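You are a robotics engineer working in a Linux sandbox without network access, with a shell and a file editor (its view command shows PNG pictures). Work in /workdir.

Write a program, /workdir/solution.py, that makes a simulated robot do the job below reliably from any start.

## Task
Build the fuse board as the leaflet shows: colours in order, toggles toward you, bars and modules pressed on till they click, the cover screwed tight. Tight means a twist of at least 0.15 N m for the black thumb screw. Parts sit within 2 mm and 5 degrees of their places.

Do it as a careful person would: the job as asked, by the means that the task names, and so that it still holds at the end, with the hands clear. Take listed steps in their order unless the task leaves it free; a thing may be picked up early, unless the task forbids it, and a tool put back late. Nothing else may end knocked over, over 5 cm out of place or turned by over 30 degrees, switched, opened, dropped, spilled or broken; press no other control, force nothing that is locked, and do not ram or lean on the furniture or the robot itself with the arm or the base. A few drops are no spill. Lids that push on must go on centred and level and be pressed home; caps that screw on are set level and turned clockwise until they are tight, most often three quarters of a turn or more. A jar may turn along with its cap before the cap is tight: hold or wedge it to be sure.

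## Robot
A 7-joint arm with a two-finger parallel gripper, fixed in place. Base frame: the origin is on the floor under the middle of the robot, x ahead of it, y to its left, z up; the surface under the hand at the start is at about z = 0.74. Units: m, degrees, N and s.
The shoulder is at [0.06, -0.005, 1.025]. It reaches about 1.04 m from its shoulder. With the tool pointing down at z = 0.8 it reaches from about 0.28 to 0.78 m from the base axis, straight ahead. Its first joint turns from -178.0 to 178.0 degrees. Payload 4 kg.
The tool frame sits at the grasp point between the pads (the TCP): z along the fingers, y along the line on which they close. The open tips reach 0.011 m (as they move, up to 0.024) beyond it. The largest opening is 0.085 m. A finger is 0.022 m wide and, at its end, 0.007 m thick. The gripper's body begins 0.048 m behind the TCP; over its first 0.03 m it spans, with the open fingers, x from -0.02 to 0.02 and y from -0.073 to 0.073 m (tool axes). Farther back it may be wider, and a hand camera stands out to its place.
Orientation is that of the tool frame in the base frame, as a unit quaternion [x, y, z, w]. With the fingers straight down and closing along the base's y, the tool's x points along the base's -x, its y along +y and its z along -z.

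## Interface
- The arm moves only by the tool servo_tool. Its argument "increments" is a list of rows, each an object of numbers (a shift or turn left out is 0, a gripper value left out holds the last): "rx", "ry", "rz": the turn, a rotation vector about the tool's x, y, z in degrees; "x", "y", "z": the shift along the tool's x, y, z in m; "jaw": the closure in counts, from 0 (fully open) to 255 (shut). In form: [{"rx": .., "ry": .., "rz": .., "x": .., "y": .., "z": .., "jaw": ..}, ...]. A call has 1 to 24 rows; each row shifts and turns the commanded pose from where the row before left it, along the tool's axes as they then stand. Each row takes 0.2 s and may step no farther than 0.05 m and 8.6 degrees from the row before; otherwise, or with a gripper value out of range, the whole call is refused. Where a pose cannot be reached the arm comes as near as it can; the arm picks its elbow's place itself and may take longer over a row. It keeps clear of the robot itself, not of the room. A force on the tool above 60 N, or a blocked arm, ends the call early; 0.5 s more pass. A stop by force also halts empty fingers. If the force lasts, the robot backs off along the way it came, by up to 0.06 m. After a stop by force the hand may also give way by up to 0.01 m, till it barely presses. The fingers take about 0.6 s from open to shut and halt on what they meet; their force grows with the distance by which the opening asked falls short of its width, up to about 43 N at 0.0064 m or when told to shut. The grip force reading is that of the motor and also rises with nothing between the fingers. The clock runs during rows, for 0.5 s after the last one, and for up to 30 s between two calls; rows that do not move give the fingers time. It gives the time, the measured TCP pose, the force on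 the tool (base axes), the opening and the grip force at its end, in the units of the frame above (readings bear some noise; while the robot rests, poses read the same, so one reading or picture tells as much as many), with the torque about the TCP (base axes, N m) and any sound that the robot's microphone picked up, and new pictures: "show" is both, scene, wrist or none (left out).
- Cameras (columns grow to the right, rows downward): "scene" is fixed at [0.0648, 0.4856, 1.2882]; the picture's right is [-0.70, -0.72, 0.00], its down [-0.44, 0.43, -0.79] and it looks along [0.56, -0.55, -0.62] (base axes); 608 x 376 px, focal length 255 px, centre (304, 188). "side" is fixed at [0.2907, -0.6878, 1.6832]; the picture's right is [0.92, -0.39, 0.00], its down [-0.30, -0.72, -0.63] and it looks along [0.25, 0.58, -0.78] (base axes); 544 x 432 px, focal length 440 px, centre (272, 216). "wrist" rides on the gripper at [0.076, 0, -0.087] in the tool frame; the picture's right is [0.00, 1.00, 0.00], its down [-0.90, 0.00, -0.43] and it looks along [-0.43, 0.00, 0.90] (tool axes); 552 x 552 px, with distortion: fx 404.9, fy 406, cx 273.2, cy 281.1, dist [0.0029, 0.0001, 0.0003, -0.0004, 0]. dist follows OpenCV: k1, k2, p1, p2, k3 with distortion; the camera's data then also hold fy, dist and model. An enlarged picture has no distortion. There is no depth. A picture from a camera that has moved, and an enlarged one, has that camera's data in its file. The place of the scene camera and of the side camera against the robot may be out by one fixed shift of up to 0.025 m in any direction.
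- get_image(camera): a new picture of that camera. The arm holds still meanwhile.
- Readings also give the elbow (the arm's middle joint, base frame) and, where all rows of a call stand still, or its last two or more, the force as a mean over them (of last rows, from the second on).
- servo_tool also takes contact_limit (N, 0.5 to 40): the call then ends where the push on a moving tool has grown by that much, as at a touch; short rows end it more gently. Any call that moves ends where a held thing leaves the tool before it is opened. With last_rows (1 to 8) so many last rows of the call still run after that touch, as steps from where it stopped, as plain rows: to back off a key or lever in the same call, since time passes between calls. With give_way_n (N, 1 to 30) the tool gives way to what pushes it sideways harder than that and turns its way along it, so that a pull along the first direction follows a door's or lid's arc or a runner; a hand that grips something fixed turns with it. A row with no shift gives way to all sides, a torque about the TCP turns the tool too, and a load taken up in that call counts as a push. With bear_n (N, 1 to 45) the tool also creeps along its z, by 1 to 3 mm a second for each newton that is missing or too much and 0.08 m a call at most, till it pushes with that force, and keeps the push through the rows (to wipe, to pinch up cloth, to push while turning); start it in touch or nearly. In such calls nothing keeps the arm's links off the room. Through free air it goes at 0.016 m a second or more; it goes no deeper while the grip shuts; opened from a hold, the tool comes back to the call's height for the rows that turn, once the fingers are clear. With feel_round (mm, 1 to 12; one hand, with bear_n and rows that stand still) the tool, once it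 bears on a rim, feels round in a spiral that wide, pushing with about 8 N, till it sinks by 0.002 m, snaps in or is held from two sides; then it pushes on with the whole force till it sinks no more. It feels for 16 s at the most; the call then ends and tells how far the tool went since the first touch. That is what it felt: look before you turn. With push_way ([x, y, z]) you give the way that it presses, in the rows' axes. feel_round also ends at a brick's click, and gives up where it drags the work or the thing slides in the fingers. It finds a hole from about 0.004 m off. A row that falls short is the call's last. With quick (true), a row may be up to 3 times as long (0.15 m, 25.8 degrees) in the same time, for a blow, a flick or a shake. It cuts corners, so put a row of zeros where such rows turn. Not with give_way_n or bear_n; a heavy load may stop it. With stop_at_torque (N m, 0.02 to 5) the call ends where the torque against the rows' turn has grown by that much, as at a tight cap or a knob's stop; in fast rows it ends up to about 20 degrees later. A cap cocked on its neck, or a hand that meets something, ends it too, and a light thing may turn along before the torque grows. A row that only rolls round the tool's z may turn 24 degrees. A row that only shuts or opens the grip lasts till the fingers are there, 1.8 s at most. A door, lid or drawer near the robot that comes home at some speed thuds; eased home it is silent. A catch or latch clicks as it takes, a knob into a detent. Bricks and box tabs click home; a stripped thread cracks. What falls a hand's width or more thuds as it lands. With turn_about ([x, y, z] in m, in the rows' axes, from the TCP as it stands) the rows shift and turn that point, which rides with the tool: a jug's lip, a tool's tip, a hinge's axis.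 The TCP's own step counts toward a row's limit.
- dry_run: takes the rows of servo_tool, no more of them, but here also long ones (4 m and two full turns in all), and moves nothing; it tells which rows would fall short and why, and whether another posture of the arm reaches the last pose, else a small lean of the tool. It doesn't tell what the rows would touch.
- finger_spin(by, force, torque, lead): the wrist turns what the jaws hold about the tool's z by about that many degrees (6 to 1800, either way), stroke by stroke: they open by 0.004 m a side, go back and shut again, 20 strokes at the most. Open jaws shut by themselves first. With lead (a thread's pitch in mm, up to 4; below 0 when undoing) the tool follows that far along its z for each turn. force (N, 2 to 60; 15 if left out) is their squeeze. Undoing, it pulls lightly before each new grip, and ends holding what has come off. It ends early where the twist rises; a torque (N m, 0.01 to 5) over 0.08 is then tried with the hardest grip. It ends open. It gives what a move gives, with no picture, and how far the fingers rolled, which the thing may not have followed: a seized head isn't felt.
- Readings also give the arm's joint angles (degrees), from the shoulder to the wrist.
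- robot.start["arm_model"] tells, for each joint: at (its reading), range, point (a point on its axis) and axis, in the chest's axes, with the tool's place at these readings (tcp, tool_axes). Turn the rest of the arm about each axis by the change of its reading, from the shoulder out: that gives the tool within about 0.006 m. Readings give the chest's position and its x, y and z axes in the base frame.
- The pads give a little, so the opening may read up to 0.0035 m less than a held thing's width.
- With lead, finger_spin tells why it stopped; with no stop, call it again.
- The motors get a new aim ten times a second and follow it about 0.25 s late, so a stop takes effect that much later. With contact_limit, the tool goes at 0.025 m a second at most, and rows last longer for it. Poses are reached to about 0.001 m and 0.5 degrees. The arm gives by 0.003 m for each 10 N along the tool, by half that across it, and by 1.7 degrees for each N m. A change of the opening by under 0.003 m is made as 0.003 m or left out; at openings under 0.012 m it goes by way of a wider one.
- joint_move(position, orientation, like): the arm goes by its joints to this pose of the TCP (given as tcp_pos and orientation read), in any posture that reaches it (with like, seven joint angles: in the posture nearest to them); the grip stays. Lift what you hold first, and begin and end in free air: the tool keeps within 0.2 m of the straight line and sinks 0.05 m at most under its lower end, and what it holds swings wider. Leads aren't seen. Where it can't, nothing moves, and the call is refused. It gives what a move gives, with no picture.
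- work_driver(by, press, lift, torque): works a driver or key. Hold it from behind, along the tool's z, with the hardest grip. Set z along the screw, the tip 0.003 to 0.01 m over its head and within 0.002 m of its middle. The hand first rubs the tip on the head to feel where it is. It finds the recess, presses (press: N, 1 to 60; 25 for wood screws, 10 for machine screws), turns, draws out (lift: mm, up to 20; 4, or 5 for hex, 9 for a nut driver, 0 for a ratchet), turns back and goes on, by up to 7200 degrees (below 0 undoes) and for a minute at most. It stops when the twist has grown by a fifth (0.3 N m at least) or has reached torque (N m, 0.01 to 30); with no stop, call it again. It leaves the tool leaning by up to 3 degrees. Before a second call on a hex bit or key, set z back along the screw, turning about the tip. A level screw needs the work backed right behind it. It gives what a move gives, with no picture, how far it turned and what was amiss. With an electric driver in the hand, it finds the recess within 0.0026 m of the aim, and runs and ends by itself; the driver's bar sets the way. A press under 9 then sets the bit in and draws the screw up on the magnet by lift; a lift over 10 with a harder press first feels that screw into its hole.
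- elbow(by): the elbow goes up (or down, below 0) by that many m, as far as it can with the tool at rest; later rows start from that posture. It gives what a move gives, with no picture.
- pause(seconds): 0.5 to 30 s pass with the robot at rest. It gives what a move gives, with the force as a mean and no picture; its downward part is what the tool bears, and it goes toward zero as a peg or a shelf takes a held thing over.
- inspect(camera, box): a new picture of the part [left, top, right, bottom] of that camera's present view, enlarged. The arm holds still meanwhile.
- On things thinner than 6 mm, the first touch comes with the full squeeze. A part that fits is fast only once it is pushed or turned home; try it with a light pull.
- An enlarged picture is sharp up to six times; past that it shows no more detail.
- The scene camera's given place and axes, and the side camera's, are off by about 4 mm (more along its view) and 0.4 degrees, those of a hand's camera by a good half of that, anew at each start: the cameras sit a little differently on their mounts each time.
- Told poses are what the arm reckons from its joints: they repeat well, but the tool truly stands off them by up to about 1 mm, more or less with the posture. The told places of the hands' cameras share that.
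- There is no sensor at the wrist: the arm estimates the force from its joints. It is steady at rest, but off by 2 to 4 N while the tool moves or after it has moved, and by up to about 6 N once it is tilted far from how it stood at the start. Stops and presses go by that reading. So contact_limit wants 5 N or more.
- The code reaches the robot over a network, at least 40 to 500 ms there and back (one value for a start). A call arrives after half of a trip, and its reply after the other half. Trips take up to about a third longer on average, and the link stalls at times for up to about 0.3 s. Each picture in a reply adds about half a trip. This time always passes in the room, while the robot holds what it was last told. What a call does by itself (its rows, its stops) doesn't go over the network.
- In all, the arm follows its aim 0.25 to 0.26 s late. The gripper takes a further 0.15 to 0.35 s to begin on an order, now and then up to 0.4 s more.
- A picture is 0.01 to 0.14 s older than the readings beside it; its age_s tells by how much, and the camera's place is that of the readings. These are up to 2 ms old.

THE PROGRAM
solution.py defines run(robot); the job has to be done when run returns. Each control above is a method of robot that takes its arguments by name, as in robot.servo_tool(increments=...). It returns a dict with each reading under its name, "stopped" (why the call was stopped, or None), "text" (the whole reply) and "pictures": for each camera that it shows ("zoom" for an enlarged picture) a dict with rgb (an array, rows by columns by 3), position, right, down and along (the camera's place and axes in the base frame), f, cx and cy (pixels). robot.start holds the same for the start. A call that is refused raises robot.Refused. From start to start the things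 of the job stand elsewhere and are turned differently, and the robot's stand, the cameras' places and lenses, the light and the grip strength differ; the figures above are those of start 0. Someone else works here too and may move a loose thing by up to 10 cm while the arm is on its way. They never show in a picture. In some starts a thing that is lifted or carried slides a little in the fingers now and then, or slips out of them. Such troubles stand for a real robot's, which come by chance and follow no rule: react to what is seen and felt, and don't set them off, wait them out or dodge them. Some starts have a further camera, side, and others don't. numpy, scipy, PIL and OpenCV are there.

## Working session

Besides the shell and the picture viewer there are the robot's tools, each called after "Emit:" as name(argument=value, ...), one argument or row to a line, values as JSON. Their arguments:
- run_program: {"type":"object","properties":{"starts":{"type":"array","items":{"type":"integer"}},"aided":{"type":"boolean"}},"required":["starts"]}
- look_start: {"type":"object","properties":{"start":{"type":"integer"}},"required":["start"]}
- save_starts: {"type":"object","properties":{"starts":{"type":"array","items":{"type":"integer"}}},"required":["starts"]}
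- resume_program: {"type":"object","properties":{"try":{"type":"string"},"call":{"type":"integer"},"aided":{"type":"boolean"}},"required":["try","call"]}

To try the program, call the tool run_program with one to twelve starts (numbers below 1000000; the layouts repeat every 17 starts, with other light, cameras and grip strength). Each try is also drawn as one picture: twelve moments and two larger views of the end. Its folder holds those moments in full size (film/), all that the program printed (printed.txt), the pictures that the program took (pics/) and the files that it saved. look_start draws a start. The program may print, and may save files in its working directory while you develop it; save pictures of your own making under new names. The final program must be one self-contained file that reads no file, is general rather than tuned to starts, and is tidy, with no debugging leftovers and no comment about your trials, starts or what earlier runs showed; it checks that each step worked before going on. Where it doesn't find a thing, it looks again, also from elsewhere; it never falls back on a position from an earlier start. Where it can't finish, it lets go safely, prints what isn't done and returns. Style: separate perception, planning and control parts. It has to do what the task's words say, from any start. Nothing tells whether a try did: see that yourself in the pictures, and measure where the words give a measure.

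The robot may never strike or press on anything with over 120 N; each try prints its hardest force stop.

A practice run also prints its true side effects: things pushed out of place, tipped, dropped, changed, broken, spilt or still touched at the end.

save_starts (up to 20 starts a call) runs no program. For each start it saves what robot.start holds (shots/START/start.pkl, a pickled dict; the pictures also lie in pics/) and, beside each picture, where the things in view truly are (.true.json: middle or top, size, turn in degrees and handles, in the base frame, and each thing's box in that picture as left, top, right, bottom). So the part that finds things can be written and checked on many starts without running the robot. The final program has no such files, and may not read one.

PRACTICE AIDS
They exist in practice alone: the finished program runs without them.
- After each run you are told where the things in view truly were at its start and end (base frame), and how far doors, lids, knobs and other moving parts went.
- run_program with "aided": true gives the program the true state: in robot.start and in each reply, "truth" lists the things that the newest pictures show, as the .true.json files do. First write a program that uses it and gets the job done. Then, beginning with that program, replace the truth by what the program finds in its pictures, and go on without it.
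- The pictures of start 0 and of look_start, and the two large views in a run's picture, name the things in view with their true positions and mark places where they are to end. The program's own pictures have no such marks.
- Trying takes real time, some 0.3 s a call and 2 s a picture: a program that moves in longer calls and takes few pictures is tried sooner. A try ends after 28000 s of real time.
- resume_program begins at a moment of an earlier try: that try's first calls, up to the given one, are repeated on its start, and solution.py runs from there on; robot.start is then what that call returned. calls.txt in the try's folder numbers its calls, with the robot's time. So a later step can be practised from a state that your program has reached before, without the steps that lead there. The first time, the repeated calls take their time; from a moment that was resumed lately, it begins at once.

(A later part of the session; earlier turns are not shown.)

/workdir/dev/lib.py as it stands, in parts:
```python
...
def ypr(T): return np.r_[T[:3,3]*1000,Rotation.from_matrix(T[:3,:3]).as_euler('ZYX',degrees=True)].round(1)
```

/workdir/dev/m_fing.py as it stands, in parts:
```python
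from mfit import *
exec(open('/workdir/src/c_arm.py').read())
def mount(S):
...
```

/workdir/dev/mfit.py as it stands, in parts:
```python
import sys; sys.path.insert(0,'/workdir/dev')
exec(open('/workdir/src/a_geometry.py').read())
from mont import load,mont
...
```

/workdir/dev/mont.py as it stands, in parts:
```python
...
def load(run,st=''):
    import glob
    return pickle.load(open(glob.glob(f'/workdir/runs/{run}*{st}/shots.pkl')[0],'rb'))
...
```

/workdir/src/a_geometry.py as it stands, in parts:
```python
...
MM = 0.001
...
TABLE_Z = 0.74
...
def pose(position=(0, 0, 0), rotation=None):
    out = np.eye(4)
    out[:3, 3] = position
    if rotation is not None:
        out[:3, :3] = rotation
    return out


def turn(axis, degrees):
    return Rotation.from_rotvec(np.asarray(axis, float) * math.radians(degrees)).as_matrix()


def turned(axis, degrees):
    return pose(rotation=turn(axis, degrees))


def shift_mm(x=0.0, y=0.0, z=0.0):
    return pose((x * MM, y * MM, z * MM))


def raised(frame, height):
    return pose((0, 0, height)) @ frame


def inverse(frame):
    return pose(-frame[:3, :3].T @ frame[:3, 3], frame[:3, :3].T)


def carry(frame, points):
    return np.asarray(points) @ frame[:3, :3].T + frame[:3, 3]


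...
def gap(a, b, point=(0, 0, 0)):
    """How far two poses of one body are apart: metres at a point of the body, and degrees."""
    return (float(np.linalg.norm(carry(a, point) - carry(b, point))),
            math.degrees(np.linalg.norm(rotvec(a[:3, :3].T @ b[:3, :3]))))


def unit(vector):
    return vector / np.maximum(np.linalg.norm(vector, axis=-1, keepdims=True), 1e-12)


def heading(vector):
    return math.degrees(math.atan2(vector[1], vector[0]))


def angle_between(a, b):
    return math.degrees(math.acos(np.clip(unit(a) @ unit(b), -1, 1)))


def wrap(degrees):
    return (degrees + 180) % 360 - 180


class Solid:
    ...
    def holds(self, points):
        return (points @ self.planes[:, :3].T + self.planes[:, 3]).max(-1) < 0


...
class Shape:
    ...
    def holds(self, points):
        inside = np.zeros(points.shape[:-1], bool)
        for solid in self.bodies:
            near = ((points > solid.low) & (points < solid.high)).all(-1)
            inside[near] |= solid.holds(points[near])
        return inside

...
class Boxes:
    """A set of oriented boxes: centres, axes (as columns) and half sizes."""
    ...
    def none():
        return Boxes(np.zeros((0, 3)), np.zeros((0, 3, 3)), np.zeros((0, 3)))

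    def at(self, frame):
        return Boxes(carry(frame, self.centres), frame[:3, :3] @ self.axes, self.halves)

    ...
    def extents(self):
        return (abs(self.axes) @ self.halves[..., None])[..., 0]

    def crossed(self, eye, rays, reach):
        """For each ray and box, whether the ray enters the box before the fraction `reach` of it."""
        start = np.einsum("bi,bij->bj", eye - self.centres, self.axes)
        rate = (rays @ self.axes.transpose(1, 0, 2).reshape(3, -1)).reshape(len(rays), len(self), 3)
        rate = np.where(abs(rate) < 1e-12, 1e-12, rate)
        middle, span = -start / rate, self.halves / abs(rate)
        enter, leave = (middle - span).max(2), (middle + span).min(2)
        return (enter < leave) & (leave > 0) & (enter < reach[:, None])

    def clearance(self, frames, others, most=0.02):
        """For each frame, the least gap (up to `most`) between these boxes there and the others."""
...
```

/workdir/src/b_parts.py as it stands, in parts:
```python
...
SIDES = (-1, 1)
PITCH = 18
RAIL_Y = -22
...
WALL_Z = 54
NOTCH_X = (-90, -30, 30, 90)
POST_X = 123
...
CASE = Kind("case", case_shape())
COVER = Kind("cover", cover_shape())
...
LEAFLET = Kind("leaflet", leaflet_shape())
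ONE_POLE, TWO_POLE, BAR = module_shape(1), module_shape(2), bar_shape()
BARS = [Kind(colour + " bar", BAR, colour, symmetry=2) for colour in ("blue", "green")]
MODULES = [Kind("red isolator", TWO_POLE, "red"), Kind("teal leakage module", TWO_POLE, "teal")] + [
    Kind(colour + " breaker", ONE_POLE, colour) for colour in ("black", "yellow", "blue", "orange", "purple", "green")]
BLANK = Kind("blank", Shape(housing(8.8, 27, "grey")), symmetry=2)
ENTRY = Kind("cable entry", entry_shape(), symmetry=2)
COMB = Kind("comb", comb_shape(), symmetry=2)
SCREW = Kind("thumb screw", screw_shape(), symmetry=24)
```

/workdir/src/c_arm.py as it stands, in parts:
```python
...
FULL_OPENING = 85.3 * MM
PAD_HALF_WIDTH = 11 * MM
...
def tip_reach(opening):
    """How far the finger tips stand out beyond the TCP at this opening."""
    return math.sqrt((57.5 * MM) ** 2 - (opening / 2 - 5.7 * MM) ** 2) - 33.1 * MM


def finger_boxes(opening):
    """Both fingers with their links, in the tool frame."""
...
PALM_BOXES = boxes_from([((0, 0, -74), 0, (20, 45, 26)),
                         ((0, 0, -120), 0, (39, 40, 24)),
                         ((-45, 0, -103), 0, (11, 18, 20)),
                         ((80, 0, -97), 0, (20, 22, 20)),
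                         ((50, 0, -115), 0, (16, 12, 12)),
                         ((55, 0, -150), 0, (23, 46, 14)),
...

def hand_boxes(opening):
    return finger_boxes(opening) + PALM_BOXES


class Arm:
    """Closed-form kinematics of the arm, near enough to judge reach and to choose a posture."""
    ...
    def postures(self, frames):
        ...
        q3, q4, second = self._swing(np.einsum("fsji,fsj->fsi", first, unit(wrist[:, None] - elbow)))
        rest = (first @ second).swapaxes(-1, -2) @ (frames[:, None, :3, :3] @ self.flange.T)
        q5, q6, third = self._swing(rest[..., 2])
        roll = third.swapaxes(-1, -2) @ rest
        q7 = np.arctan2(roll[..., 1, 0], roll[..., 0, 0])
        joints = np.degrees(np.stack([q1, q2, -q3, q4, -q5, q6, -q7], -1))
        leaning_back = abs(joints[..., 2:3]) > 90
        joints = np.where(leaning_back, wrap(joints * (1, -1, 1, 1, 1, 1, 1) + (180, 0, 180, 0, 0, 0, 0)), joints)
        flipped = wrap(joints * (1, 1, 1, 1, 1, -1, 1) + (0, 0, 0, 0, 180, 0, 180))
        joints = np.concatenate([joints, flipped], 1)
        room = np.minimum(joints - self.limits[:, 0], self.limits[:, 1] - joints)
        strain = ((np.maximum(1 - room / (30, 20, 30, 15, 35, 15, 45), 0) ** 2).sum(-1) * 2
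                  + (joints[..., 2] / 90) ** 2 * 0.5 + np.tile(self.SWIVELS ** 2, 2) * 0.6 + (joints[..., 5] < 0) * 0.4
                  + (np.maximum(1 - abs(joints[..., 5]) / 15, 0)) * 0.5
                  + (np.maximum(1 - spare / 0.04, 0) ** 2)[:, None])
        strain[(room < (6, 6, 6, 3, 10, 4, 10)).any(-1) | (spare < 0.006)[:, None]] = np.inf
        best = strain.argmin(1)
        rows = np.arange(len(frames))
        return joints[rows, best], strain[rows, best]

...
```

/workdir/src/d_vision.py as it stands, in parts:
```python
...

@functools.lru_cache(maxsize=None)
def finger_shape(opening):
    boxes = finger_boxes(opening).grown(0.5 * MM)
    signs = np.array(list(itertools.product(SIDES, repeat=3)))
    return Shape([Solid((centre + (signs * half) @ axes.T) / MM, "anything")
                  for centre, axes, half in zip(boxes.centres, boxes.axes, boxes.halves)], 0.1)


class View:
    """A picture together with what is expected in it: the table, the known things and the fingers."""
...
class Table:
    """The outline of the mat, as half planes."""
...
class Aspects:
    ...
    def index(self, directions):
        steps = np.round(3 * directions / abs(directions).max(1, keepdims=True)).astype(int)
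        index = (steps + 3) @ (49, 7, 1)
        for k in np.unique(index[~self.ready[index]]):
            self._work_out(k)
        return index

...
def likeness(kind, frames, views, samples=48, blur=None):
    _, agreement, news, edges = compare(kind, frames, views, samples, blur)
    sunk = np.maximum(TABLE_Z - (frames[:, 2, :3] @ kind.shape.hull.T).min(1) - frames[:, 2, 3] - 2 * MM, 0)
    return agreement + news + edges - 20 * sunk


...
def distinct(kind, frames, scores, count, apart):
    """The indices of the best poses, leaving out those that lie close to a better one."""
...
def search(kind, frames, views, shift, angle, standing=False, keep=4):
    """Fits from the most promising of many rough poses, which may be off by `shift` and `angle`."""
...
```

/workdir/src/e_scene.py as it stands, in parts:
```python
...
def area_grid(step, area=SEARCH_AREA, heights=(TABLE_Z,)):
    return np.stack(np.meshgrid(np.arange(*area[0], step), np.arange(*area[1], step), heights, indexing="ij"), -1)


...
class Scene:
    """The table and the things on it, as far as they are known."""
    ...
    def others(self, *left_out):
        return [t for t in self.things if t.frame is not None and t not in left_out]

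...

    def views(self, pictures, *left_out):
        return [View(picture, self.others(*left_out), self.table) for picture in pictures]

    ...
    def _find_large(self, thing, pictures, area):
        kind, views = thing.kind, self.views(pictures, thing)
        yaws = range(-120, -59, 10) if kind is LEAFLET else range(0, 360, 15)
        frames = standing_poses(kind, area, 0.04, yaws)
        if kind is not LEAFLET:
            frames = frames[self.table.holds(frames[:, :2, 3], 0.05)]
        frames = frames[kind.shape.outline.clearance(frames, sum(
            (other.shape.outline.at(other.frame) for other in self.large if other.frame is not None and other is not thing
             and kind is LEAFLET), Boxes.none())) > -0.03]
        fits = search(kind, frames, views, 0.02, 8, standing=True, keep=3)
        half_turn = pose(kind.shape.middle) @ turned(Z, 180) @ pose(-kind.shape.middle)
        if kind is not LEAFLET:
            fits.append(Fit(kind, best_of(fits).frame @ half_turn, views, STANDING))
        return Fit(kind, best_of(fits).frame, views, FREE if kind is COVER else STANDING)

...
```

```bash
cd /workdir && python - <<'EOF'
p='src/e_scene.py'; s=open(p).read()
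old=s[s.index("        frames = frames[kind.shape.outline.clearance("):s.index("        half_turn = pose(kind.shape.middle)")]
s=s.replace(old,'''        fits = search(kind, frames, views, 0.02, 8, standing=True, keep=3)
        if kind is LEAFLET:
            likeliest = distinct(kind, frames, likeness(kind, frames, views, 96, 0.012), 14, 0.03)
            fits += [Fit(kind, frame, views, STANDING, reaches=(20, 12, 8, 4, 2, 1)) for frame in frames[likeliest]]
''')
s=s.replace("yaws = range(-120, -59, 10) if","yaws = (-100, -90, -80) if")
open(p,'w').write(s)

p='src/c_arm.py'; s=open(p).read()
old=s[s.index("        flipped = wrap("):s.index("        best = strain.argmin(1)")]
s=s.replace(old,'''        room = np.minimum(joints - self.limits[:, 0], self.limits[:, 1] - joints)
        strain = ((np.maximum(1 - room / (30, 20, 30, 15, 70, 15, 50), 0) ** 2).sum(-1) * 2
                  + (joints[..., 2] / 90) ** 2 * 0.5 + self.SWIVELS ** 2 * 1.2
                  + np.maximum(1 - joints[..., 5] / 30, 0) ** 2 * 2
                  + (np.maximum(1 - spare / 0.04, 0) ** 2)[:, None])
        strain[(room < (6, 6, 6, 3, 30, 4, 12)).any(-1) | (spare < 0.006)[:, None]] = np.inf
''')
s=s.replace('''def hand_boxes(opening):
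    return finger_boxes(opening) + PALM_BOXES
''','''@functools.lru_cache(maxsize=None)
def hand_boxes(opening):
    return finger_boxes(opening) + PALM_BOXES


def lean(tools):
    """How far tool poses are from pointing straight down, in degrees."""
    return np.degrees(np.arccos(np.clip(-tools[..., 2, 2], -1, 1)))
''')
open(p,'w').write(s)
EOF
cat > src/f_plan.py <<'EOF'


# ======================================================================================
# Planning: how things can be held
# ======================================================================================

def pinches(kind):
    """Pairs of opposite faces to hold a thing by: the axis across them, their box in mm, and a cost."""
    half = kind.shape.corners[:, 0].max() / MM
    if kind in MODULES:
        return [(1, (half, 22.5, (42, 68)), 0), (0, (half, 22.5, (6, 68)), 0),
                (2, (half, (22.5, 39), (0, 42)), 0.6), (2, (half, (-39, -22.5), (0, 42)), 0.6)]
    if kind in BARS:
        return [(1, (20, 7, (1, 14)), 0), (1, (20, 3.65, (15, 21.6)), 0.3), (2, (16, 3, (0, 23.2)), 0.3),
                (0, (38.5, 3.65, (15, 21.6)), 0.3), (0, (42, 6.5, (0.5, 14.5)), 0.8)]
    return {BLANK: [(1, (half, 22.5, (42, 68)), 0), (0, (half, 22.5, (6, 68)), 0), (1, (half, 27, (6, 42)), 0.2),
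                    (2, (half, 17, (6, 70)), 0.4)],
            ENTRY: [(0, (15, 7, (0, 25.7)), 0), (1, (15, 7, (0, 25.7)), 0), (2, (15, 7, (0, 25.7)), 0.2)],
            COMB: [(0, (15, 4.8, (7, 20)), 0), (1, (15, 4.8, (0, 20)), 0)],
            SCREW: [(0, (12.5, 3, (0, 11.3)), 0)],
            COVER: [(1, (40, (18, 32), (36.6, 52.6)), 0), (1, (50, (-84, -45.3), (14, 36.6)), 0.5)],
            CASE: [(1, (30, (RAIL_Y - 17.5, RAIL_Y + 17.5), (22, 30.5)), 0)]}[kind]


def rests(kind):
    """The turns in which a thing stays put on the mat."""
    upright, on_faces, on_sides = [np.eye(3)], [turn(X, 90), turn(X, -90)], [turn(Y, 90), turn(Y, -90)]
    if kind in MODULES or kind is BLANK:
        return upright + on_sides
    if kind is ENTRY:
        return upright + on_faces + on_sides
    if kind is SCREW:
        return [turn(X, 70), turn(X, -70)]
    return upright if kind in (COVER, CASE) else on_faces


class Grips:
    """Ways to hold a thing: tool poses in the thing's frame, the widths held, and how poor each is."""

    def __init__(self, frames, widths, costs):
        self.frames, self.widths, self.costs = np.asarray(frames), np.asarray(widths), np.asarray(costs)

    def __len__(self):
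        return len(self.costs)

    def __getitem__(self, chosen):
        chosen = np.atleast_1d(chosen)
        return Grips(self.frames[chosen], self.widths[chosen], self.costs[chosen])


def pinch_grips(kind, axis, box, cost):
    """The grips on one pair of faces, from all round and at several depths."""
    ranges = np.array([(-r, r) if np.isscalar(r) else r for r in box], float) * MM
    width, across = ranges[axis, 1] - ranges[axis, 0], np.eye(3)[axis]
    ticks = [[low / 2 + high / 2] if k == axis else np.arange(low + MM / 2, high, MM) for k, (low, high) in enumerate(ranges)]
    face = np.stack(np.meshgrid(*ticks), -1).reshape(-1, 3)
    centre, weight = face.mean(0), kind.shape.filling.mean(0)
    heavy = kind in (CASE, COVER)
    rows = []
    for angle in range(0, 360, 15):
        ahead = turn(across, angle) @ np.eye(3)[axis - 1]
        side = np.cross(across, ahead)
        depths, offsets = (face - centre) @ ahead, (face - centre) @ side
        for offset in np.array((0, 2.5, -2.5, 5, -5, 8, -8, 12, -12, 17, -17)) * MM:
            beside = abs(offsets - offset) < PAD_HALF_WIDTH
            if not beside.any():
                continue
            for tip in depths[beside].min() + np.array((4.5, 6, 8, 10, 12.5, 15.5, 19, 23, 28)) * MM:
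                held = beside & (depths < tip)
                area = held.sum()
                if area < 14 or tip > depths[beside].max() + 6 * MM:
                    continue
                lever = weight - face[held].mean(0)
                lever = abs(lever @ side) * (4 if heavy else 1) + 0.3 * abs(lever @ ahead)
                poor = (cost + 3 * math.exp(-area / 40) + math.exp(-area / 200) + lever / 0.04
                        + 0.6 * (offsets[held].mean() - offset) ** 2 / PAD_HALF_WIDTH ** 2)
                point = centre + offset * side + (tip - tip_reach(width)) * ahead
                rows += [(pose(point, np.c_[s * side, s * across, ahead]), round(width, 4), poor) for s in SIDES]
    return Grips(*zip(*rows))


@functools.lru_cache(maxsize=None)
def grips_of(kind):
    """All grips in which nothing of the hand but its pads touches the thing."""
    rows = []
    for pinch in pinches(kind):
        grips = pinch_grips(kind, *pinch)
        width = grips.widths[0]
        room = hand_boxes(width + 1.2 * MM).clearance(grips.frames, kind.shape.boxes, 2 * MM)
        grips = grips[room > 0.5 * MM]
        for twin in kind.symmetries[:12] if kind.round else [np.eye(4)]:
            rows += zip(twin @ grips.frames, grips.widths, grips.costs)
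    grips = Grips(*zip(*rows))
    return grips[grips.costs < grips.costs.min() + 0.7] if kind.round else grips


# ======================================================================================
# Planning: routes through free air
# ======================================================================================

ARM_AXIS = np.array((0.06, 0.0, 0.0))
CAMERA_AWAY = np.diag([1.0, -1, -1])
TABLE_BOX = Boxes(np.array([(0.6, 0, TABLE_Z - 0.1)]), np.eye(3)[None], np.array([(1, 1.5, 0.1)]))
CRUISE_Z = TABLE_Z + 0.115


def polar(tool):
    """A tool pose as bearing, radius, height, lean and roll; the roll's seam is where the wrist's is."""
    place = tool[:3, 3] - ARM_AXIS
    bearing = math.atan2(place[1], place[0])
    rotation = turn(Z, -math.degrees(bearing)) @ tool[:3, :3]
    swing = unit(np.cross(-Z, rotation[:, 2])) * math.radians(lean(tool))
    roll = CAMERA_AWAY @ Rotation.from_rotvec(-swing).as_matrix() @ rotation
    return np.r_[bearing, math.hypot(*place[:2]), place[2], swing[:2], math.atan2(roll[1, 0], roll[0, 0])]


def unpolar(values):
    values = np.atleast_2d(values)
    bearing = Rotation.from_rotvec(values[:, :1] * Z).as_matrix()
    tools = np.tile(np.eye(4), (len(values), 1, 1))
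    tools[:, :3, :3] = (bearing @ Rotation.from_rotvec(np.c_[values[:, 3:5], np.zeros(len(values))]).as_matrix()
                        @ CAMERA_AWAY @ Rotation.from_rotvec(values[:, 5:] * Z).as_matrix())
    tools[:, :3, 3] = bearing[:, :, 0] * values[:, 1:2] + values[:, 2:3] * Z + ARM_AXIS
    return tools


def sweep(start, goal, shift, angle, eased=False):
    """Tool poses from one to the other, round the arm's axis, in steps of about this size at most."""
    first, change = polar(start), polar(goal) - polar(start)
    length = np.linalg.norm(change[:3] * (max(first[1], first[1] + change[1]), 1, 1))
    turning = math.degrees(np.linalg.norm(change[3:5]) + abs(change[5] - change[0]) + 0.3 * abs(change[0]))
    count = max(1, math.ceil(max(length / shift, turning / angle)))
    steps = np.r_[0.35, 0.7, np.ones(count - 1), 0.6, 0.25] if eased else np.ones(count)
    return unpolar(first + np.outer(np.cumsum(steps) / steps.sum(), change))


def backed(tools, distance):
    return tools @ pose((0, 0, -distance))


class Hold:
    """A thing in the hand: its pose in the tool frame, and the width held."""

    def __init__(self, thing, frame, width):
        self.thing, self.frame, self.width = thing, frame, width

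    @property
    def grip(self):
        return Grips([inverse(self.frame)], [self.width], [0.0])

    @property
    def boxes(self):
        return self.thing.shape.boxes.at(self.frame)


class Router:
    """Finds ways on which the hand, and what it holds, keeps clear of all known things."""

    def __init__(self, arm, scene):
        self.arm, self.scene = arm, scene

    def obstacles(self, *left_out):
        return self.scene.obstacles(*left_out) + TABLE_BOX

    def via(self, tool, height, radius):
        """The pose above a tool pose, drawn in to a radius and as far as the arm's reach asks."""
        values = np.tile(polar(tool), (12, 1))
        values[:, 2] = max(height, tool[2, 3])
        values[:, 1] = min(radius, values[0, 1]) - 0.012 * np.arange(12)
        tools = unpolar(values)
        return tools[np.isfinite(self.arm.strain(tools)).argmax()]

    def route(self, start, goal, opening, hold=None, low=False):
        """The corners of a clear way, or None. Long ways keep above all things, unless `low`."""
        boxes = hand_boxes(round(opening, 3)) + (hold.boxes if hold else Boxes.none())
        obstacles = self.obstacles(hold and hold.thing)
        ends = boxes.clearance([start, goal], obstacles)
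        far = np.linalg.norm(start[:2, 3] - goal[:2, 3]) > 0.1 and not low
        hanging = max(tool[2, 3] - boxes.at(tool).lowest() for tool in (start, goal))
        base = max(start[2, 3], goal[2, 3], CRUISE_Z + hanging if far else 0)
        ways = [[goal]] if not far or min(start[2, 3], goal[2, 3]) > CRUISE_Z + hanging else []
        for lift, radius in itertools.product((0, 0.015, 0.03, 0.05, 0.08, 0.12, 0.17), (1, 0.55, 0.44, 0.38, 0.32)):
            ways.append([self.via(tool, base + lift, r) for tool, r in ((start, 1), (start, radius), (goal, radius), (goal, 1))]
                        + [goal]) if len(ways) < 0 else None
            ways.append((base + lift, radius))
        for way in ways:
            if isinstance(way, tuple):
                way = [self.via(tool, way[0], r) for tool, r in ((start, 1), (start, way[1]), (goal, way[1]), (goal, 1))] + [goal]
            corners = [start]
            for corner in way:
                if gap(corner, corners[-1]) > (0.2 * MM, 0) or gap(corner, corners[-1])[1] > 0.05:
                    corners.append(corner)
            if len(corners) == 1:
                return [goal]
            tools = np.concatenate([sweep(a, b, 0.008, 3) for a, b in zip(corners, corners[1:])])
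            away = np.linalg.norm(tools[:, None, :3, 3] - np.array([start, goal])[:, :3, 3], axis=2)
            wanted = np.minimum((ends - 1.5 * MM + 0.1 * away).min(1), 0.012)
            if (boxes.clearance(tools, obstacles) >= wanted).all() and self._in_reach(tools[away.min(1) > 0.03]):
                return corners[1:]
        return None

    def _in_reach(self, tools):
        return not len(tools) or np.isfinite(self.arm.strain(tools[::3])).mean() > 0.85

    def viewpoints(self, thing, mount, start, count, before=(), toward=None):
        """Tool poses from which the camera sees a thing well, from sides that differ."""
        middle, distance = thing.middle, 0.165 + 0.8 * thing.shape.radius
        tools, sides = [], []
        for slant, azimuth in [(0, 0)] + list(itertools.product((18, 33, 48), range(0, 360, 30))):
            side = turn(Z, azimuth) @ turn(Y, slant) @ Z
            swing = turn(turn(Z, azimuth) @ Y, slant) @ turn(Z, heading(middle))
            for roll in (0, 45, -45, 90, -90, 125, -125):
                camera = pose(middle + distance * side, swing @ turn(Z, roll) @ np.c_[-Y, -X, -Z] @ turn(X, -7))
                tools.append(camera @ inverse(mount))
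                sides.append(side)
        tools, sides = np.array(tools), np.array(sides)
        costs = self.arm.strain(tools) + (lean(tools) / 60) ** 2
        usable = np.isfinite(costs) & (lean(tools) < 68)
        tools, sides, costs = tools[usable], sides[usable], costs[usable]
        costs[hand_boxes(FULL_OPENING).clearance(tools, self.obstacles(), 0.03) < 0.022] = np.inf
        probes = carry(thing.frame, thing.shape.filling[:40])
        for side in np.unique(sides, axis=0):
            costs[(sides == side).all(1)] += 4 * self.scene.hidden(middle + distance * side, probes, thing).mean()
        if toward is not None:
            costs += 5 * (1 - sides @ toward)
        chosen, taken = [], [unit(eye - middle) for eye in before]
        values = np.array([polar(tool) for tool in tools]).reshape(-1, 6)
        while len(chosen) < count and np.isfinite(costs).any():
            travel = abs(values - polar(chosen[-1] if chosen else start)) @ (0.5, 1, 1, 0.15, 0.15, 0.35)
            alike = sum(np.exp(-(np.degrees(np.arccos(np.clip(sides @ side, -1, 1))) / 38) ** 2) for side in taken)
            k = (costs + travel + 3 * alike + 0.8 * (sides[:, 2] > 0.9)).argmin()
            chosen.append(tools[k])
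            taken.append(sides[k])
            costs[k] = np.inf
        return chosen


# ======================================================================================
# Planning: from where a thing lies to its seat, by way of the mat if it has to be turned
# ======================================================================================

REGRASP_COST = 2.5
MOST_LEAN = 63
LEAST_GAP = 2.5 * MM


def opened(width, gap_per_side):
    return round(min(width + 2 * gap_per_side, FULL_OPENING), 4)


def crowding(room):
    """The cost of passing something this closely."""
    return np.where(room > 0.4 * MM, 1.5 * np.exp(-room / (1.5 * MM)), np.inf)


class Planner:
    """Chooses grips, and places to set things down."""

    def __init__(self, router):
        self.router, self.arm, self.scene = router, router.arm, router.scene

    def hand_costs(self, frame, grips, obstacles, rise=0.03):
        """What each grip costs on a thing at this pose, where the hand comes or goes along its own
        axis, and rises or sinks with the thing."""
        tools = frame @ grips.frames
        costs = np.where(lean(tools) < MOST_LEAN, 0.7 * (lean(tools) / 45) ** 2, np.inf)
        live = np.flatnonzero(np.isfinite(costs))
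        costs[live] += np.maximum(self.arm.strain(tools[live]), self.arm.strain(raised(tools[live], 0.02)))
        for width in np.unique(grips.widths):
            room = np.full(len(grips), 0.008)
            wide = opened(width, LEAST_GAP)
            for opening, poses in [(width, tools), (wide, tools), (wide, backed(tools, 0.012)), (wide, backed(tools, 0.035)),
                                   (width, raised(tools, rise / 2)), (width, raised(tools, rise))]:
                live = np.flatnonzero(np.isfinite(costs) & (grips.widths == width) & (room > 0))
                room[live] = np.minimum(room[live], hand_boxes(opening).clearance(poses[live], obstacles, 0.008))
            costs += np.where(grips.widths == width, crowding(room), 0)
        return costs

    def seat_costs(self, thing, grips, seat):
        """For each grip, the cost of seating the thing with it and the seat's best twin."""
        twins = [seat.frame @ twin for twin in thing.kind.symmetries[::2 if thing.kind.round else 1]]
        obstacles = self.router.obstacles(thing)
        costs = np.array([self.hand_costs(twin, grips, obstacles) for twin in twins])
        costs += seat.upright * (lean(twins[0] @ grips.frames) / 45) ** 2
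        return costs.min(0), np.array(twins)[costs.argmin(0)]

    def rest_costs(self, kind, grips):
        """For each way to rest on the bare mat, the cost of each grip."""
        rows = []
        for rotation in rests(kind):
            tools = lying(kind, rotation, (0.5, 0)) @ grips.frames
            room = np.zeros(len(grips))
            for width in np.unique(grips.widths):
                live = (grips.widths == width) & (lean(tools) < MOST_LEAN)
                room[live] = np.minimum(*(hand_boxes(opening).clearance(tools[live], TABLE_BOX, 0.008)
                                          for opening in (width, opened(width, LEAST_GAP))))
            rows.append(crowding(room - 0.5 * MM) + 0.7 * (lean(tools) / 45) ** 2 + 2 * (lean(tools) > 50))
        return np.array(rows)

    def outlook(self, thing, seat):
        """For each rest, the cost of getting from it to the seat with each grip; and seating costs."""
        grips = grips_of(thing.kind)
        seating, resting = self.seat_costs(thing, grips, seat)[0], self.rest_costs(thing.kind, grips)
        onward = grips.costs + resting + seating
        for _ in range(3):
            onward = grips.costs + resting + np.minimum(seating, (resting + REGRASP_COST + onward.min(1)[:, None]).min(0))
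        return onward, seating, resting

    def choose_grip(self, thing, seat, shunned=()):
        """The grip that leads to the seat most easily, and how wide to open for it; or None."""
        grips, obstacles = grips_of(thing.kind), self.router.obstacles(thing)
        onward, seating, resting = self.outlook(thing, seat)
        costs = grips.costs + np.minimum(seating, (resting + REGRASP_COST + onward.min(1)[:, None]).min(0))
        for frame in shunned:
            costs += 2 * (np.einsum("nij,ij->n", thing.frame[:3, :3] @ grips.frames[:, :3, :3], frame[:3, :3]) > 2.95)
        live = np.flatnonzero(np.isfinite(costs))
        costs[live] += self.hand_costs(thing.frame, grips[live], obstacles)
        if not np.isfinite(costs).any():
            return None
        grip = grips[costs.argmin()]
        return grip, self.widest(thing.frame @ grip.frames[0], grip.widths[0], obstacles)

    @staticmethod
    def widest(tool, width, obstacles):
        """How far the fingers may open round a thing without coming near others."""
        tools = [backed(tool, distance) for distance in (0, 0.012, 0.035)]
        openings = [opened(width, gap_mm * MM) for gap_mm in (LEAST_GAP / MM, 4, 6, 8)]
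        rooms = [hand_boxes(opening).clearance(tools, obstacles, 3 * MM).min() for opening in openings]
        return max(opening for opening, room in zip(openings, rooms) if room >= rooms[0] - 0.2 * MM)

    def destination(self, hold, seat):
        """Where to take a held thing: (its pose, True) if that is the seat, else a rest on the mat."""
        thing, grip = hold.thing, hold.grip
        onward = self.outlook(thing, seat)[0]
        seating, twin = self.seat_costs(thing, grip, seat)
        resting = self.rest_costs(thing.kind, grip)[:, 0] + REGRASP_COST + onward.min(1)
        for k in np.argsort(resting):
            if seating[0] > resting[k] + 0.5:
                frame = self.rest_place(hold, rests(thing.kind)[k], onward[k])
                if frame is not None:
                    return frame, False
        return (twin[0], True) if np.isfinite(seating[0]) else (self.any_rest(hold), False)

    def any_rest(self, hold):
        """A place on the mat for a held thing, at worst as it hangs from an upright hand."""
        rotations = rests(hold.thing.kind) + [CAMERA_AWAY @ hold.frame[:3, :3]]
        return next((frame for frame in (self.rest_place(hold, r) for r in rotations) if frame is not None), None)

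    def rest_place(self, hold, rotation, onward=None):
        """A free place and heading at which to set a thing down, so that it can be taken up again."""
        kind, obstacles = hold.thing.kind, self.router.obstacles(hold.thing)
        spots = area_grid(0.04, ((0.32, 0.70), (-0.52, 0.53))).reshape(-1, 3)
        spots = spots[self.scene.table.holds(spots[:, :2], 0.6 * kind.shape.radius + 0.04)]
        post = Boxes(np.array([(0, 0, 0.06)]), np.eye(3)[None], np.array([(0.001, 0.001, 0.058)]))
        free = post.clearance([pose(spot) for spot in spots], self.scene.obstacles(hold.thing), 0.3) - 0.6 * kind.shape.radius
        spot_costs = 2 * np.exp(-free / 0.04) + 1.5 * np.linalg.norm(spots[:, :2] - (0.46, 0), axis=1)
        best = np.argsort(spot_costs)[:24]
        frames = np.array([lying(kind, turn(Z, yaw) @ rotation, spots[k]) for k in best for yaw in range(0, 360, 20)])
        costs = np.repeat(spot_costs[best], 18)
        costs[kind.shape.outline.clearance(frames, self.scene.obstacles(hold.thing)) < 0.012] = np.inf
        following = [] if onward is None else [grips_of(kind)[onward.argmin()]]
        for grip in [hold.grip] + following:
            each = Grips(frames @ grip.frames[0], np.repeat(grip.widths, len(frames)), costs)
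            turned_round = Grips(each.frames @ turned(Z, 180), each.widths, costs)
            options = [each] if grip not in following else [each, turned_round]
            costs = costs + np.min([self.hand_costs(np.eye(4), option, obstacles) for option in options], axis=0)
        return frames[costs.argmin()] if np.isfinite(costs).any() else None

    def case_places(self):
        """Poses for the case in which it faces the robot within easy reach, the best first."""
        case = self.scene.case
        spots = area_grid(0.01, ((0.40, 0.59), (-0.25, 0.25))).reshape(-1, 3)
        frames = np.array([pose(spot, turn(Z, -90)) for spot in spots])
        fixed = case.shape.outline.clearance(frames, self.scene.obstacles(case), 0.03)
        loose = sum(np.exp(-case.shape.outline.clearance(frames, part.boxes, 0.15) / 0.03)
                    for part in self.scene.others(*self.scene.large))
        costs = ((spots[:, 0] - 0.51) / 0.08) ** 2 + (spots[:, 1] / 0.3) ** 2 + np.exp(-fixed / 0.006) * 4 + loose
        order = np.argsort(costs)
        return frames[order[(fixed[order] > 6 * MM) & self.scene.table.holds(spots[order, :2], 0.11)]]


def lying(kind, rotation, spot):
    """The pose of a thing turned so, with its middle over a spot of the mat and touching it."""
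    place = np.r_[spot[:2], TABLE_Z] - rotation @ kind.shape.middle * (1, 1, 0)
    return pose(place - Z * (kind.shape.hull @ rotation[2]).min(), rotation)
EOF
python - <<'EOF'
p='/workdir/src/f_plan.py'; s=open(p).read()
old=s[s.index("        ways = [[goal]] if not far"):s.index("            if len(corners) == 1:")]
s=s.replace(old,'''        direct = [[goal]] if not far or min(start[2, 3], goal[2, 3]) > CRUISE_Z + hanging else []
        detours = ([self.via(tool, base + lift, r) for tool, r in ((start, 1), (start, radius), (goal, radius), (goal, 1))] + [goal]
                   for lift in (0, 0.015, 0.03, 0.05, 0.08, 0.12, 0.17) for radius in (1, 0.55, 0.44, 0.38, 0.32))
        for way in itertools.chain(direct, detours):
            corners = [start]
            for corner in way:
                if not np.allclose(corner, corners[-1], atol=3e-4):
                    corners.append(corner)
''')
open(p,'w').write(s)
p='/workdir/src/a_geometry.py'; s=open(p).read()
s=s.replace('''    def crossed(self, eye''','''    def lowest(self):
        return (self.centres - self.extents())[:, 2].min()

    def crossed(self, eye''')
open(p,'w').write(s)
p='/workdir/src/e_scene.py'; s=open(p).read()
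s=s.replace('''    def views(self, pictures, *left_out):''','''    def hidden(self, eye, points, *left_out):
        rays = points - eye
        return self.obstacles(*left_out).crossed(eye, rays, np.ones(len(rays))).any(1)

    def views(self, pictures, *left_out):''')
open(p,'w').write(s)
p='/workdir/src/b_parts.py'; s=open(p).read()
s+='''

class Seat:
    """Where a part belongs in the case, and how it goes in.

    `depth` is the way from where it first meets something to home, and `upright` how much it
    matters that the hand stands straight over it."""

    def __init__(self, case, kind, place_mm, depth_mm, upright):
        self.case, self.kind, self.place = case, kind, shift_mm(*place_mm)
        self.depth, self.upright = depth_mm * MM, upright

    @property
    def frame(self):
        return self.case.frame @ self.place


def leaflet_steps(case):
    """The seats, in the leaflet's order."""
    seats = [Seat(case, kind, (x, 49, 33), 8, 0.5) for kind, x in zip(BARS, (-56, 56))]
    seats += [Seat(case, ENTRY, (x, 82.5, 28.8), 25.2, 4) for x in NOTCH_X]
    left = -108
    for kind in MODULES + [BLANK] * 2:
        width = PITCH * (2 if kind.shape is TWO_POLE else 1)
        seats.append(Seat(case, kind, (left + width / 2, RAIL_Y, 24.5), 70, 3))
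        left += width
    seats += [Seat(case, COMB, (9, RAIL_Y - 33, 66.5), 8.7, 0.5), Seat(case, COVER, (0, 0, WALL_Z), 48, 0.5)]
    return seats + [Seat(case, SCREW, (s * POST_X, RAIL_Y, WALL_Z + 36.6), 17, 6) for s in SIDES]
'''
open(p,'w').write(s)
EOF
cat > dev/t_plan.py <<'EOF'
exec(open('/workdir/dev/lib.py').read())
def scene(st):
    sc=Scene(); F=pickle.load(open(f'/tmp/frames{st}.pkl','rb'))
    for t,f in zip(sc.things,F): t.frame=f
    sc.table=Table([(0.26,-0.7),(0.26,0.55),(1,0.55),(1,-0.7)]); return sc
def desc(T): v=polar(T); return f'r{v[1]:.2f} lean{lean(T):.0f} roll{math.degrees(v[5]):.0f}'
if __name__=='__main__':
  start=pickle.load(open('/workdir/shots/0/start.pkl','rb')); arm=Arm(start)
  for st in eval(sys.argv[1]):
    sc=scene(st); ro=Router(arm,sc); pl=Planner(ro); t0=time.time()
    pc=pl.case_places(); print(st,'case',ypr(sc.case.frame)[[0,1,3]],'->',ypr(pc[0])[:2],len(pc),round(time.time()-t0,1)); sc.case.frame=pc[0]
    done=[]
    for seat in leaflet_steps(sc.case):
        th=next(t for t in sc.things if t.kind is seat.kind and t not in done); done.append(th); line=''; t0=time.time(); n=0
        if th.frame is None: continue
        line=f'{th.kind.name} {(th.middle[:2]*1000).round()} tilt{angle_between(th.frame[:3,2],Z):.0f}: '
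        for n in range(4):
            g=pl.choose_grip(th,seat)
            if g is None: line+='NO GRIP'; n=9; break
            g,op=g; line+=f'[w{g.widths[0]*1000:.0f} c{g.costs[0]:.1f} {desc(th.frame@g.frames[0])}'
            h=Hold(th,inverse(g.frames[0]),g.widths[0]); f,home=pl.destination(h,seat)
            if f is None: line+='NO DEST'; n=9; break
            line+=f' -> {"seat" if home else (f[:2,3]*1000).round()} {desc(f@g.frames[0])}] '; th.frame=f
            if home: break
        th.frame=seat.frame
        if len(sys.argv)>2 or n>1 or (n==1 and 'tilt0' in line and 0): print('   ',line,round(time.time()-t0,1))
EOF
python dev/t_survey.py "[31]" && python dev/t_plan.py "[17]" v
```

```text
31 C [-0.11 -0.76  6.06] [0.1  0.01 0.03] t 0.2 18.6
   BAD module tray          [556.  143.4 740.4 -89.3  -0.    0. ] sight 4.6 agr 0.66 new 0.64 sup 0.37 mk 1.00 
   BAD cable entry          [ 519.9 -620.7  745.2  111.7   -1.1   -2.1] sight 1.2 agr 0.66 new 0.29 sup 0.59 mk 1.00 err 4.5 tilt 2
17 case [655.4 -70.9 -90. ] -> [510. -70.] 112 0.0
    blue bar [ 520. -339.] tilt104: [w23 c1.1 r0.57 lean14 roll41 -> [393. 484.] r0.59 lean0 roll-6] [w84 c2.1 r0.59 lean60 roll-96 -> seat r0.51 lean30 roll-2]  2.5
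    green bar [ 537. -470.] tilt17: [w14 c0.5 r0.67 lean17 roll-14 -> seat r0.51 lean0 roll-104]  1.5
    cable entry [ 608. -348.] tilt2: [w14 c0.4 r0.65 lean2 roll60 -> seat r0.53 lean0 roll-88]  1.8
    cable entry [ 601. -475.] tilt2: [w14 c0.4 r0.72 lean15 roll52 -> seat r0.53 lean15 roll86]  1.4
    cable entry [ 605. -411.] tilt1: [w14 c0.4 r0.68 lean1 roll56 -> seat r0.54 lean0 roll79]  1.4
    cable entry [ 568. -247.] tilt1: [w14 c0.4 r0.56 lean1 roll-31 -> seat r0.56 lean0 roll73]  1.4
    red isolator [768. 347.] tilt0: [w36 c1.0 r0.76 lean15 roll27 -> seat r0.40 lean15 roll3]  1.1
    teal leakage module [768. 273.] tilt1: [w45 c0.4 r0.75 lean30 roll110 -> seat r0.43 lean30 roll86]  1.0
    black breaker [654. 312.] tilt0: [w45 c0.5 r0.67 lean0 roll117 -> seat r0.43 lean0 roll84]  1.0
    yellow breaker [654. 171.] tilt0: [w45 c0.5 r0.62 lean0 roll106 -> seat r0.43 lean0 roll81]  1.1
    blue breaker [654. 218.] tilt0: [w45 c0.5 r0.63 lean0 roll110 -> seat r0.44 lean0 roll79]  1.2
    orange breaker [654. 124.] tilt0: [w45 c0.5 r0.61 lean0 roll101 -> seat r0.44 lean0 roll77]  1.1
    purple breaker [654. 359.] tilt0: [w45 c0.5 r0.69 lean0 roll121 -> seat r0.44 lean0 roll74]  1.0
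    green breaker [654. 265.] tilt0: [w45 c0.5 r0.65 lean0 roll114 -> seat r0.45 lean0 roll72]  1.1
    blank [768. 149.] tilt0: [w45 c0.6 r0.72 lean15 roll101 -> seat r0.46 lean15 roll69]  2.2
    blank [819. 189.] tilt90: [w64 c0.8 r0.78 lean15 roll5 -> [327. 348.] r0.47 lean15 roll-60] [w54 c0.8 r0.47 lean45 roll30 -> seat r0.47 lean45 roll-113]  3.5
    comb [393. 178.] tilt91: NO GRIP 0.4
    cover [ 736. -386.] tilt0: [w14 c0.7 r0.79 lean45 roll-114 -> seat r0.48 lean45 roll-95]  0.7
    thumb screw [547. 274.] tilt1: [w25 c1.7 r0.56 lean1 roll-88 -> seat r0.43 lean0 roll-83]  7.3
    thumb screw [569. 109.] tilt4: [w25 c1.7 r0.52 lean4 roll-64 -> seat r0.47 lean0 roll66]  7.1
```

```bash
cd /workdir && cat > /tmp/t.py <<'EOF'
import sys; sys.argv=['x','[]']
exec(open('/workdir/dev/t_plan.py').read())
sc=scene(17); ro=Router(arm,sc); pl=Planner(ro); sc.case.frame=pl.case_places()[0]; done=[]
for seat in leaflet_steps(sc.case):
    th=next(t for t in sc.things if t.kind is seat.kind and t not in done); done.append(th)
    if th.kind is COMB: break
    th.frame=seat.frame
print(ypr(th.frame),(carry(th.frame,th.shape.hull)[:,2].min()-.74)*1000)
G=grips_of(COMB); onward,seating,resting=pl.outlook(th,seat); hc=pl.hand_costs(th.frame,G,ro.obstacles(th))
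ang=np.degrees(np.arctan2(G.frames[:,1,2],-G.frames[:,2,2])).round()
for a in np.unique(ang):
    m=(ang==a)&(G.widths==0.03)
    if m.any(): print(a,m.sum(),np.isfinite(seating[m]).sum(),np.isfinite(hc[m]).sum(),np.isfinite(resting[:,m]).sum(1),np.isfinite(seating+hc)[m].sum())
for k in (COMB,ENTRY,SCREW,BLANK,MODULES[0],MODULES[3],BARS[0],COVER,CASE): print(k.name,len(grips_of(k)))
EOF
python /tmp/t.py
```

```text
[ 391.8  183.7  744.9 -172.3    0.   -91.2] -0.32735216105306275
-135.0 12 0 0 [8 0] 0
-120.0 12 0 0 [6 0] 0
-105.0 24 0 0 [12  0] 0
-90.0 20 0 0 [12  0] 0
-75.0 28 0 0 [4 0] 0
-60.0 38 0 0 [8 0] 0
-45.0 64 0 0 [16  0] 0
-30.0 72 10 0 [7 0] 0
-15.0 74 52 0 [0 0] 0
0.0 72 64 0 [0 0] 0
15.0 74 58 0 [0 0] 0
30.0 72 10 0 [0 5] 0
45.0 62 0 0 [ 0 12] 0
60.0 38 0 4 [0 8] 0
75.0 28 0 4 [0 4] 0
90.0 30 0 18 [ 0 18] 0
105.0 24 0 12 [ 0 12] 0
120.0 12 0 6 [0 6] 0
135.0 12 0 8 [0 8] 0
comb 5292
cable entry 13304
thumb screw 15720
blank 12528
red isolator 10032
yellow breaker 9726
blue bar 10022
cover 4208
case 106
```

```bash
cd /workdir && python -c "
import pickle; s=pickle.load(open('shots/0/start.pkl','rb')); print(s['arm_model']['range'])"; for s in 009_start17 009_start18 009_start22 010_start26 010_start31; do grep -E '^(tr|jm)' runs/$s/log.txt | tail -3 | cut -c1-170; done
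```

```text
[[-175.0, 175.0], [-126.0, 126.0], [-175.0, 175.0], [2.0, 145.0], [-175.0, 175.0], [-117.0, 117.0], [-175.0, 175.0]]
tr 32.6 6 [0.0689 1.5579] [-42.  31.  -0.  72.   0.  52.  -1.] [92.6, -54.9, 93.3, 73.9, 66.7, 73.7, -29.9] None [2.3, -0.4, 2.2]
tr 36.8 11 [0.072  1.0368] [  1.  32.   0. 117.  -1. -36.   1.] [120.2, -65.4, 93.7, 128.3, 146.6, 59.9, -99.0] None [4.2, -0.1, -0.8]
tr 40.9 9 [0.0719 1.2235] [  1.  15.  -0. 112.   0.  53.  -1.] [108.6, -47.3, 79.4, 123.1, 48.7, 74.0, -49.7] None [2.9, 0.1, 2.1]
tr 28.9 6 [0.0692 1.5655] [-42.  31.  -0.  72.   0.  52.  -1.] [92.7, -54.7, 93.7, 73.9, 66.4, 73.1, -30.0] None [0.2, 0.3, 0.4]
tr 32.5 11 [0.0733 1.6554] [  1.  32.   0. 117.  -1. -36.   1.] [119.9, -66.0, 93.5, 128.6, 147.6, 60.1, -99.4] None [-1.1, -0.5, 2.6]
tr 36.0 9 [0.0742 1.6565] [  1.  15.  -0. 112.  -0.  52.  -1.] [107.6, -46.8, 79.7, 123.4, 48.3, 73.1, -48.2] None [3.4, -0.7, -0.7]
tr 31.2 6 [0.0661 1.2287] [-42.  31.  -0.  72.   0.  52.  -0.] [93.4, -52.0, 98.4, 73.8, 62.5, 70.3, -28.5] None [0.6, -0.3, -1.2]
tr 34.3 11 [0.069  1.5404] [  1.  32.   0. 117.  -1. -36.   1.] [120.6, -64.1, 95.2, 128.5, 148.0, 59.0, -101.4] None [1.8, -0.6, -0.2]
tr 38.2 9 [0.0719 1.4674] [  1.  15.  -0. 112.  -0.  52.  -1.] [108.0, -45.3, 81.3, 123.0, 47.5, 71.8, -47.0] None [2.1, -0.3, -1.2]
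tr 30.5 6 [0.0014 0.3671] [43. 32.  0. 70.  0. 53. -1.] [11.8, 46.9, -68.8, 69.0, 56.5, 68.4, -32.8] None [-1.3, -0.7, 1.1]
tr 35.1 11 [0.002  0.3575] [  1.  32.   0. 117.  -2. -36.   1.] [-40.4, 51.9, -64.9, 115.0, 147.5, 49.9, -116.6] None [3.3, -0.6, -0.5]
tr 39.1 9 [0.0024 0.2562] [  1.  15.   0. 112.   0.  52.  -1.] [-50.4, 37.9, -78.1, 110.3, 40.7, 66.9, -43.2] None [-1.2, 0.7, 0.7]
tr 30.0 6 [0.0014 0.0638] [42. 32.  0. 70. -0. 53.  0.] [11.3, 46.9, -68.8, 69.8, 56.5, 67.5, -33.1] None [0.5, -0.9, -0.4]
tr 34.3 11 [0.0019 0.1615] [  1.  32.   0. 116.  -1. -36.   1.] [-41.4, 54.2, -67.5, 115.4, 147.3, 52.1, -113.7] None [-2.4, -0.9, -3.0]
tr 38.4 9 [0.0009 0.3801] [  1.  16.   0. 112.   0.  53.  -1.] [-51.1, 40.4, -81.1, 110.7, 43.5, 68.8, -46.0] None [0.1, 0.5, 1.1]
```

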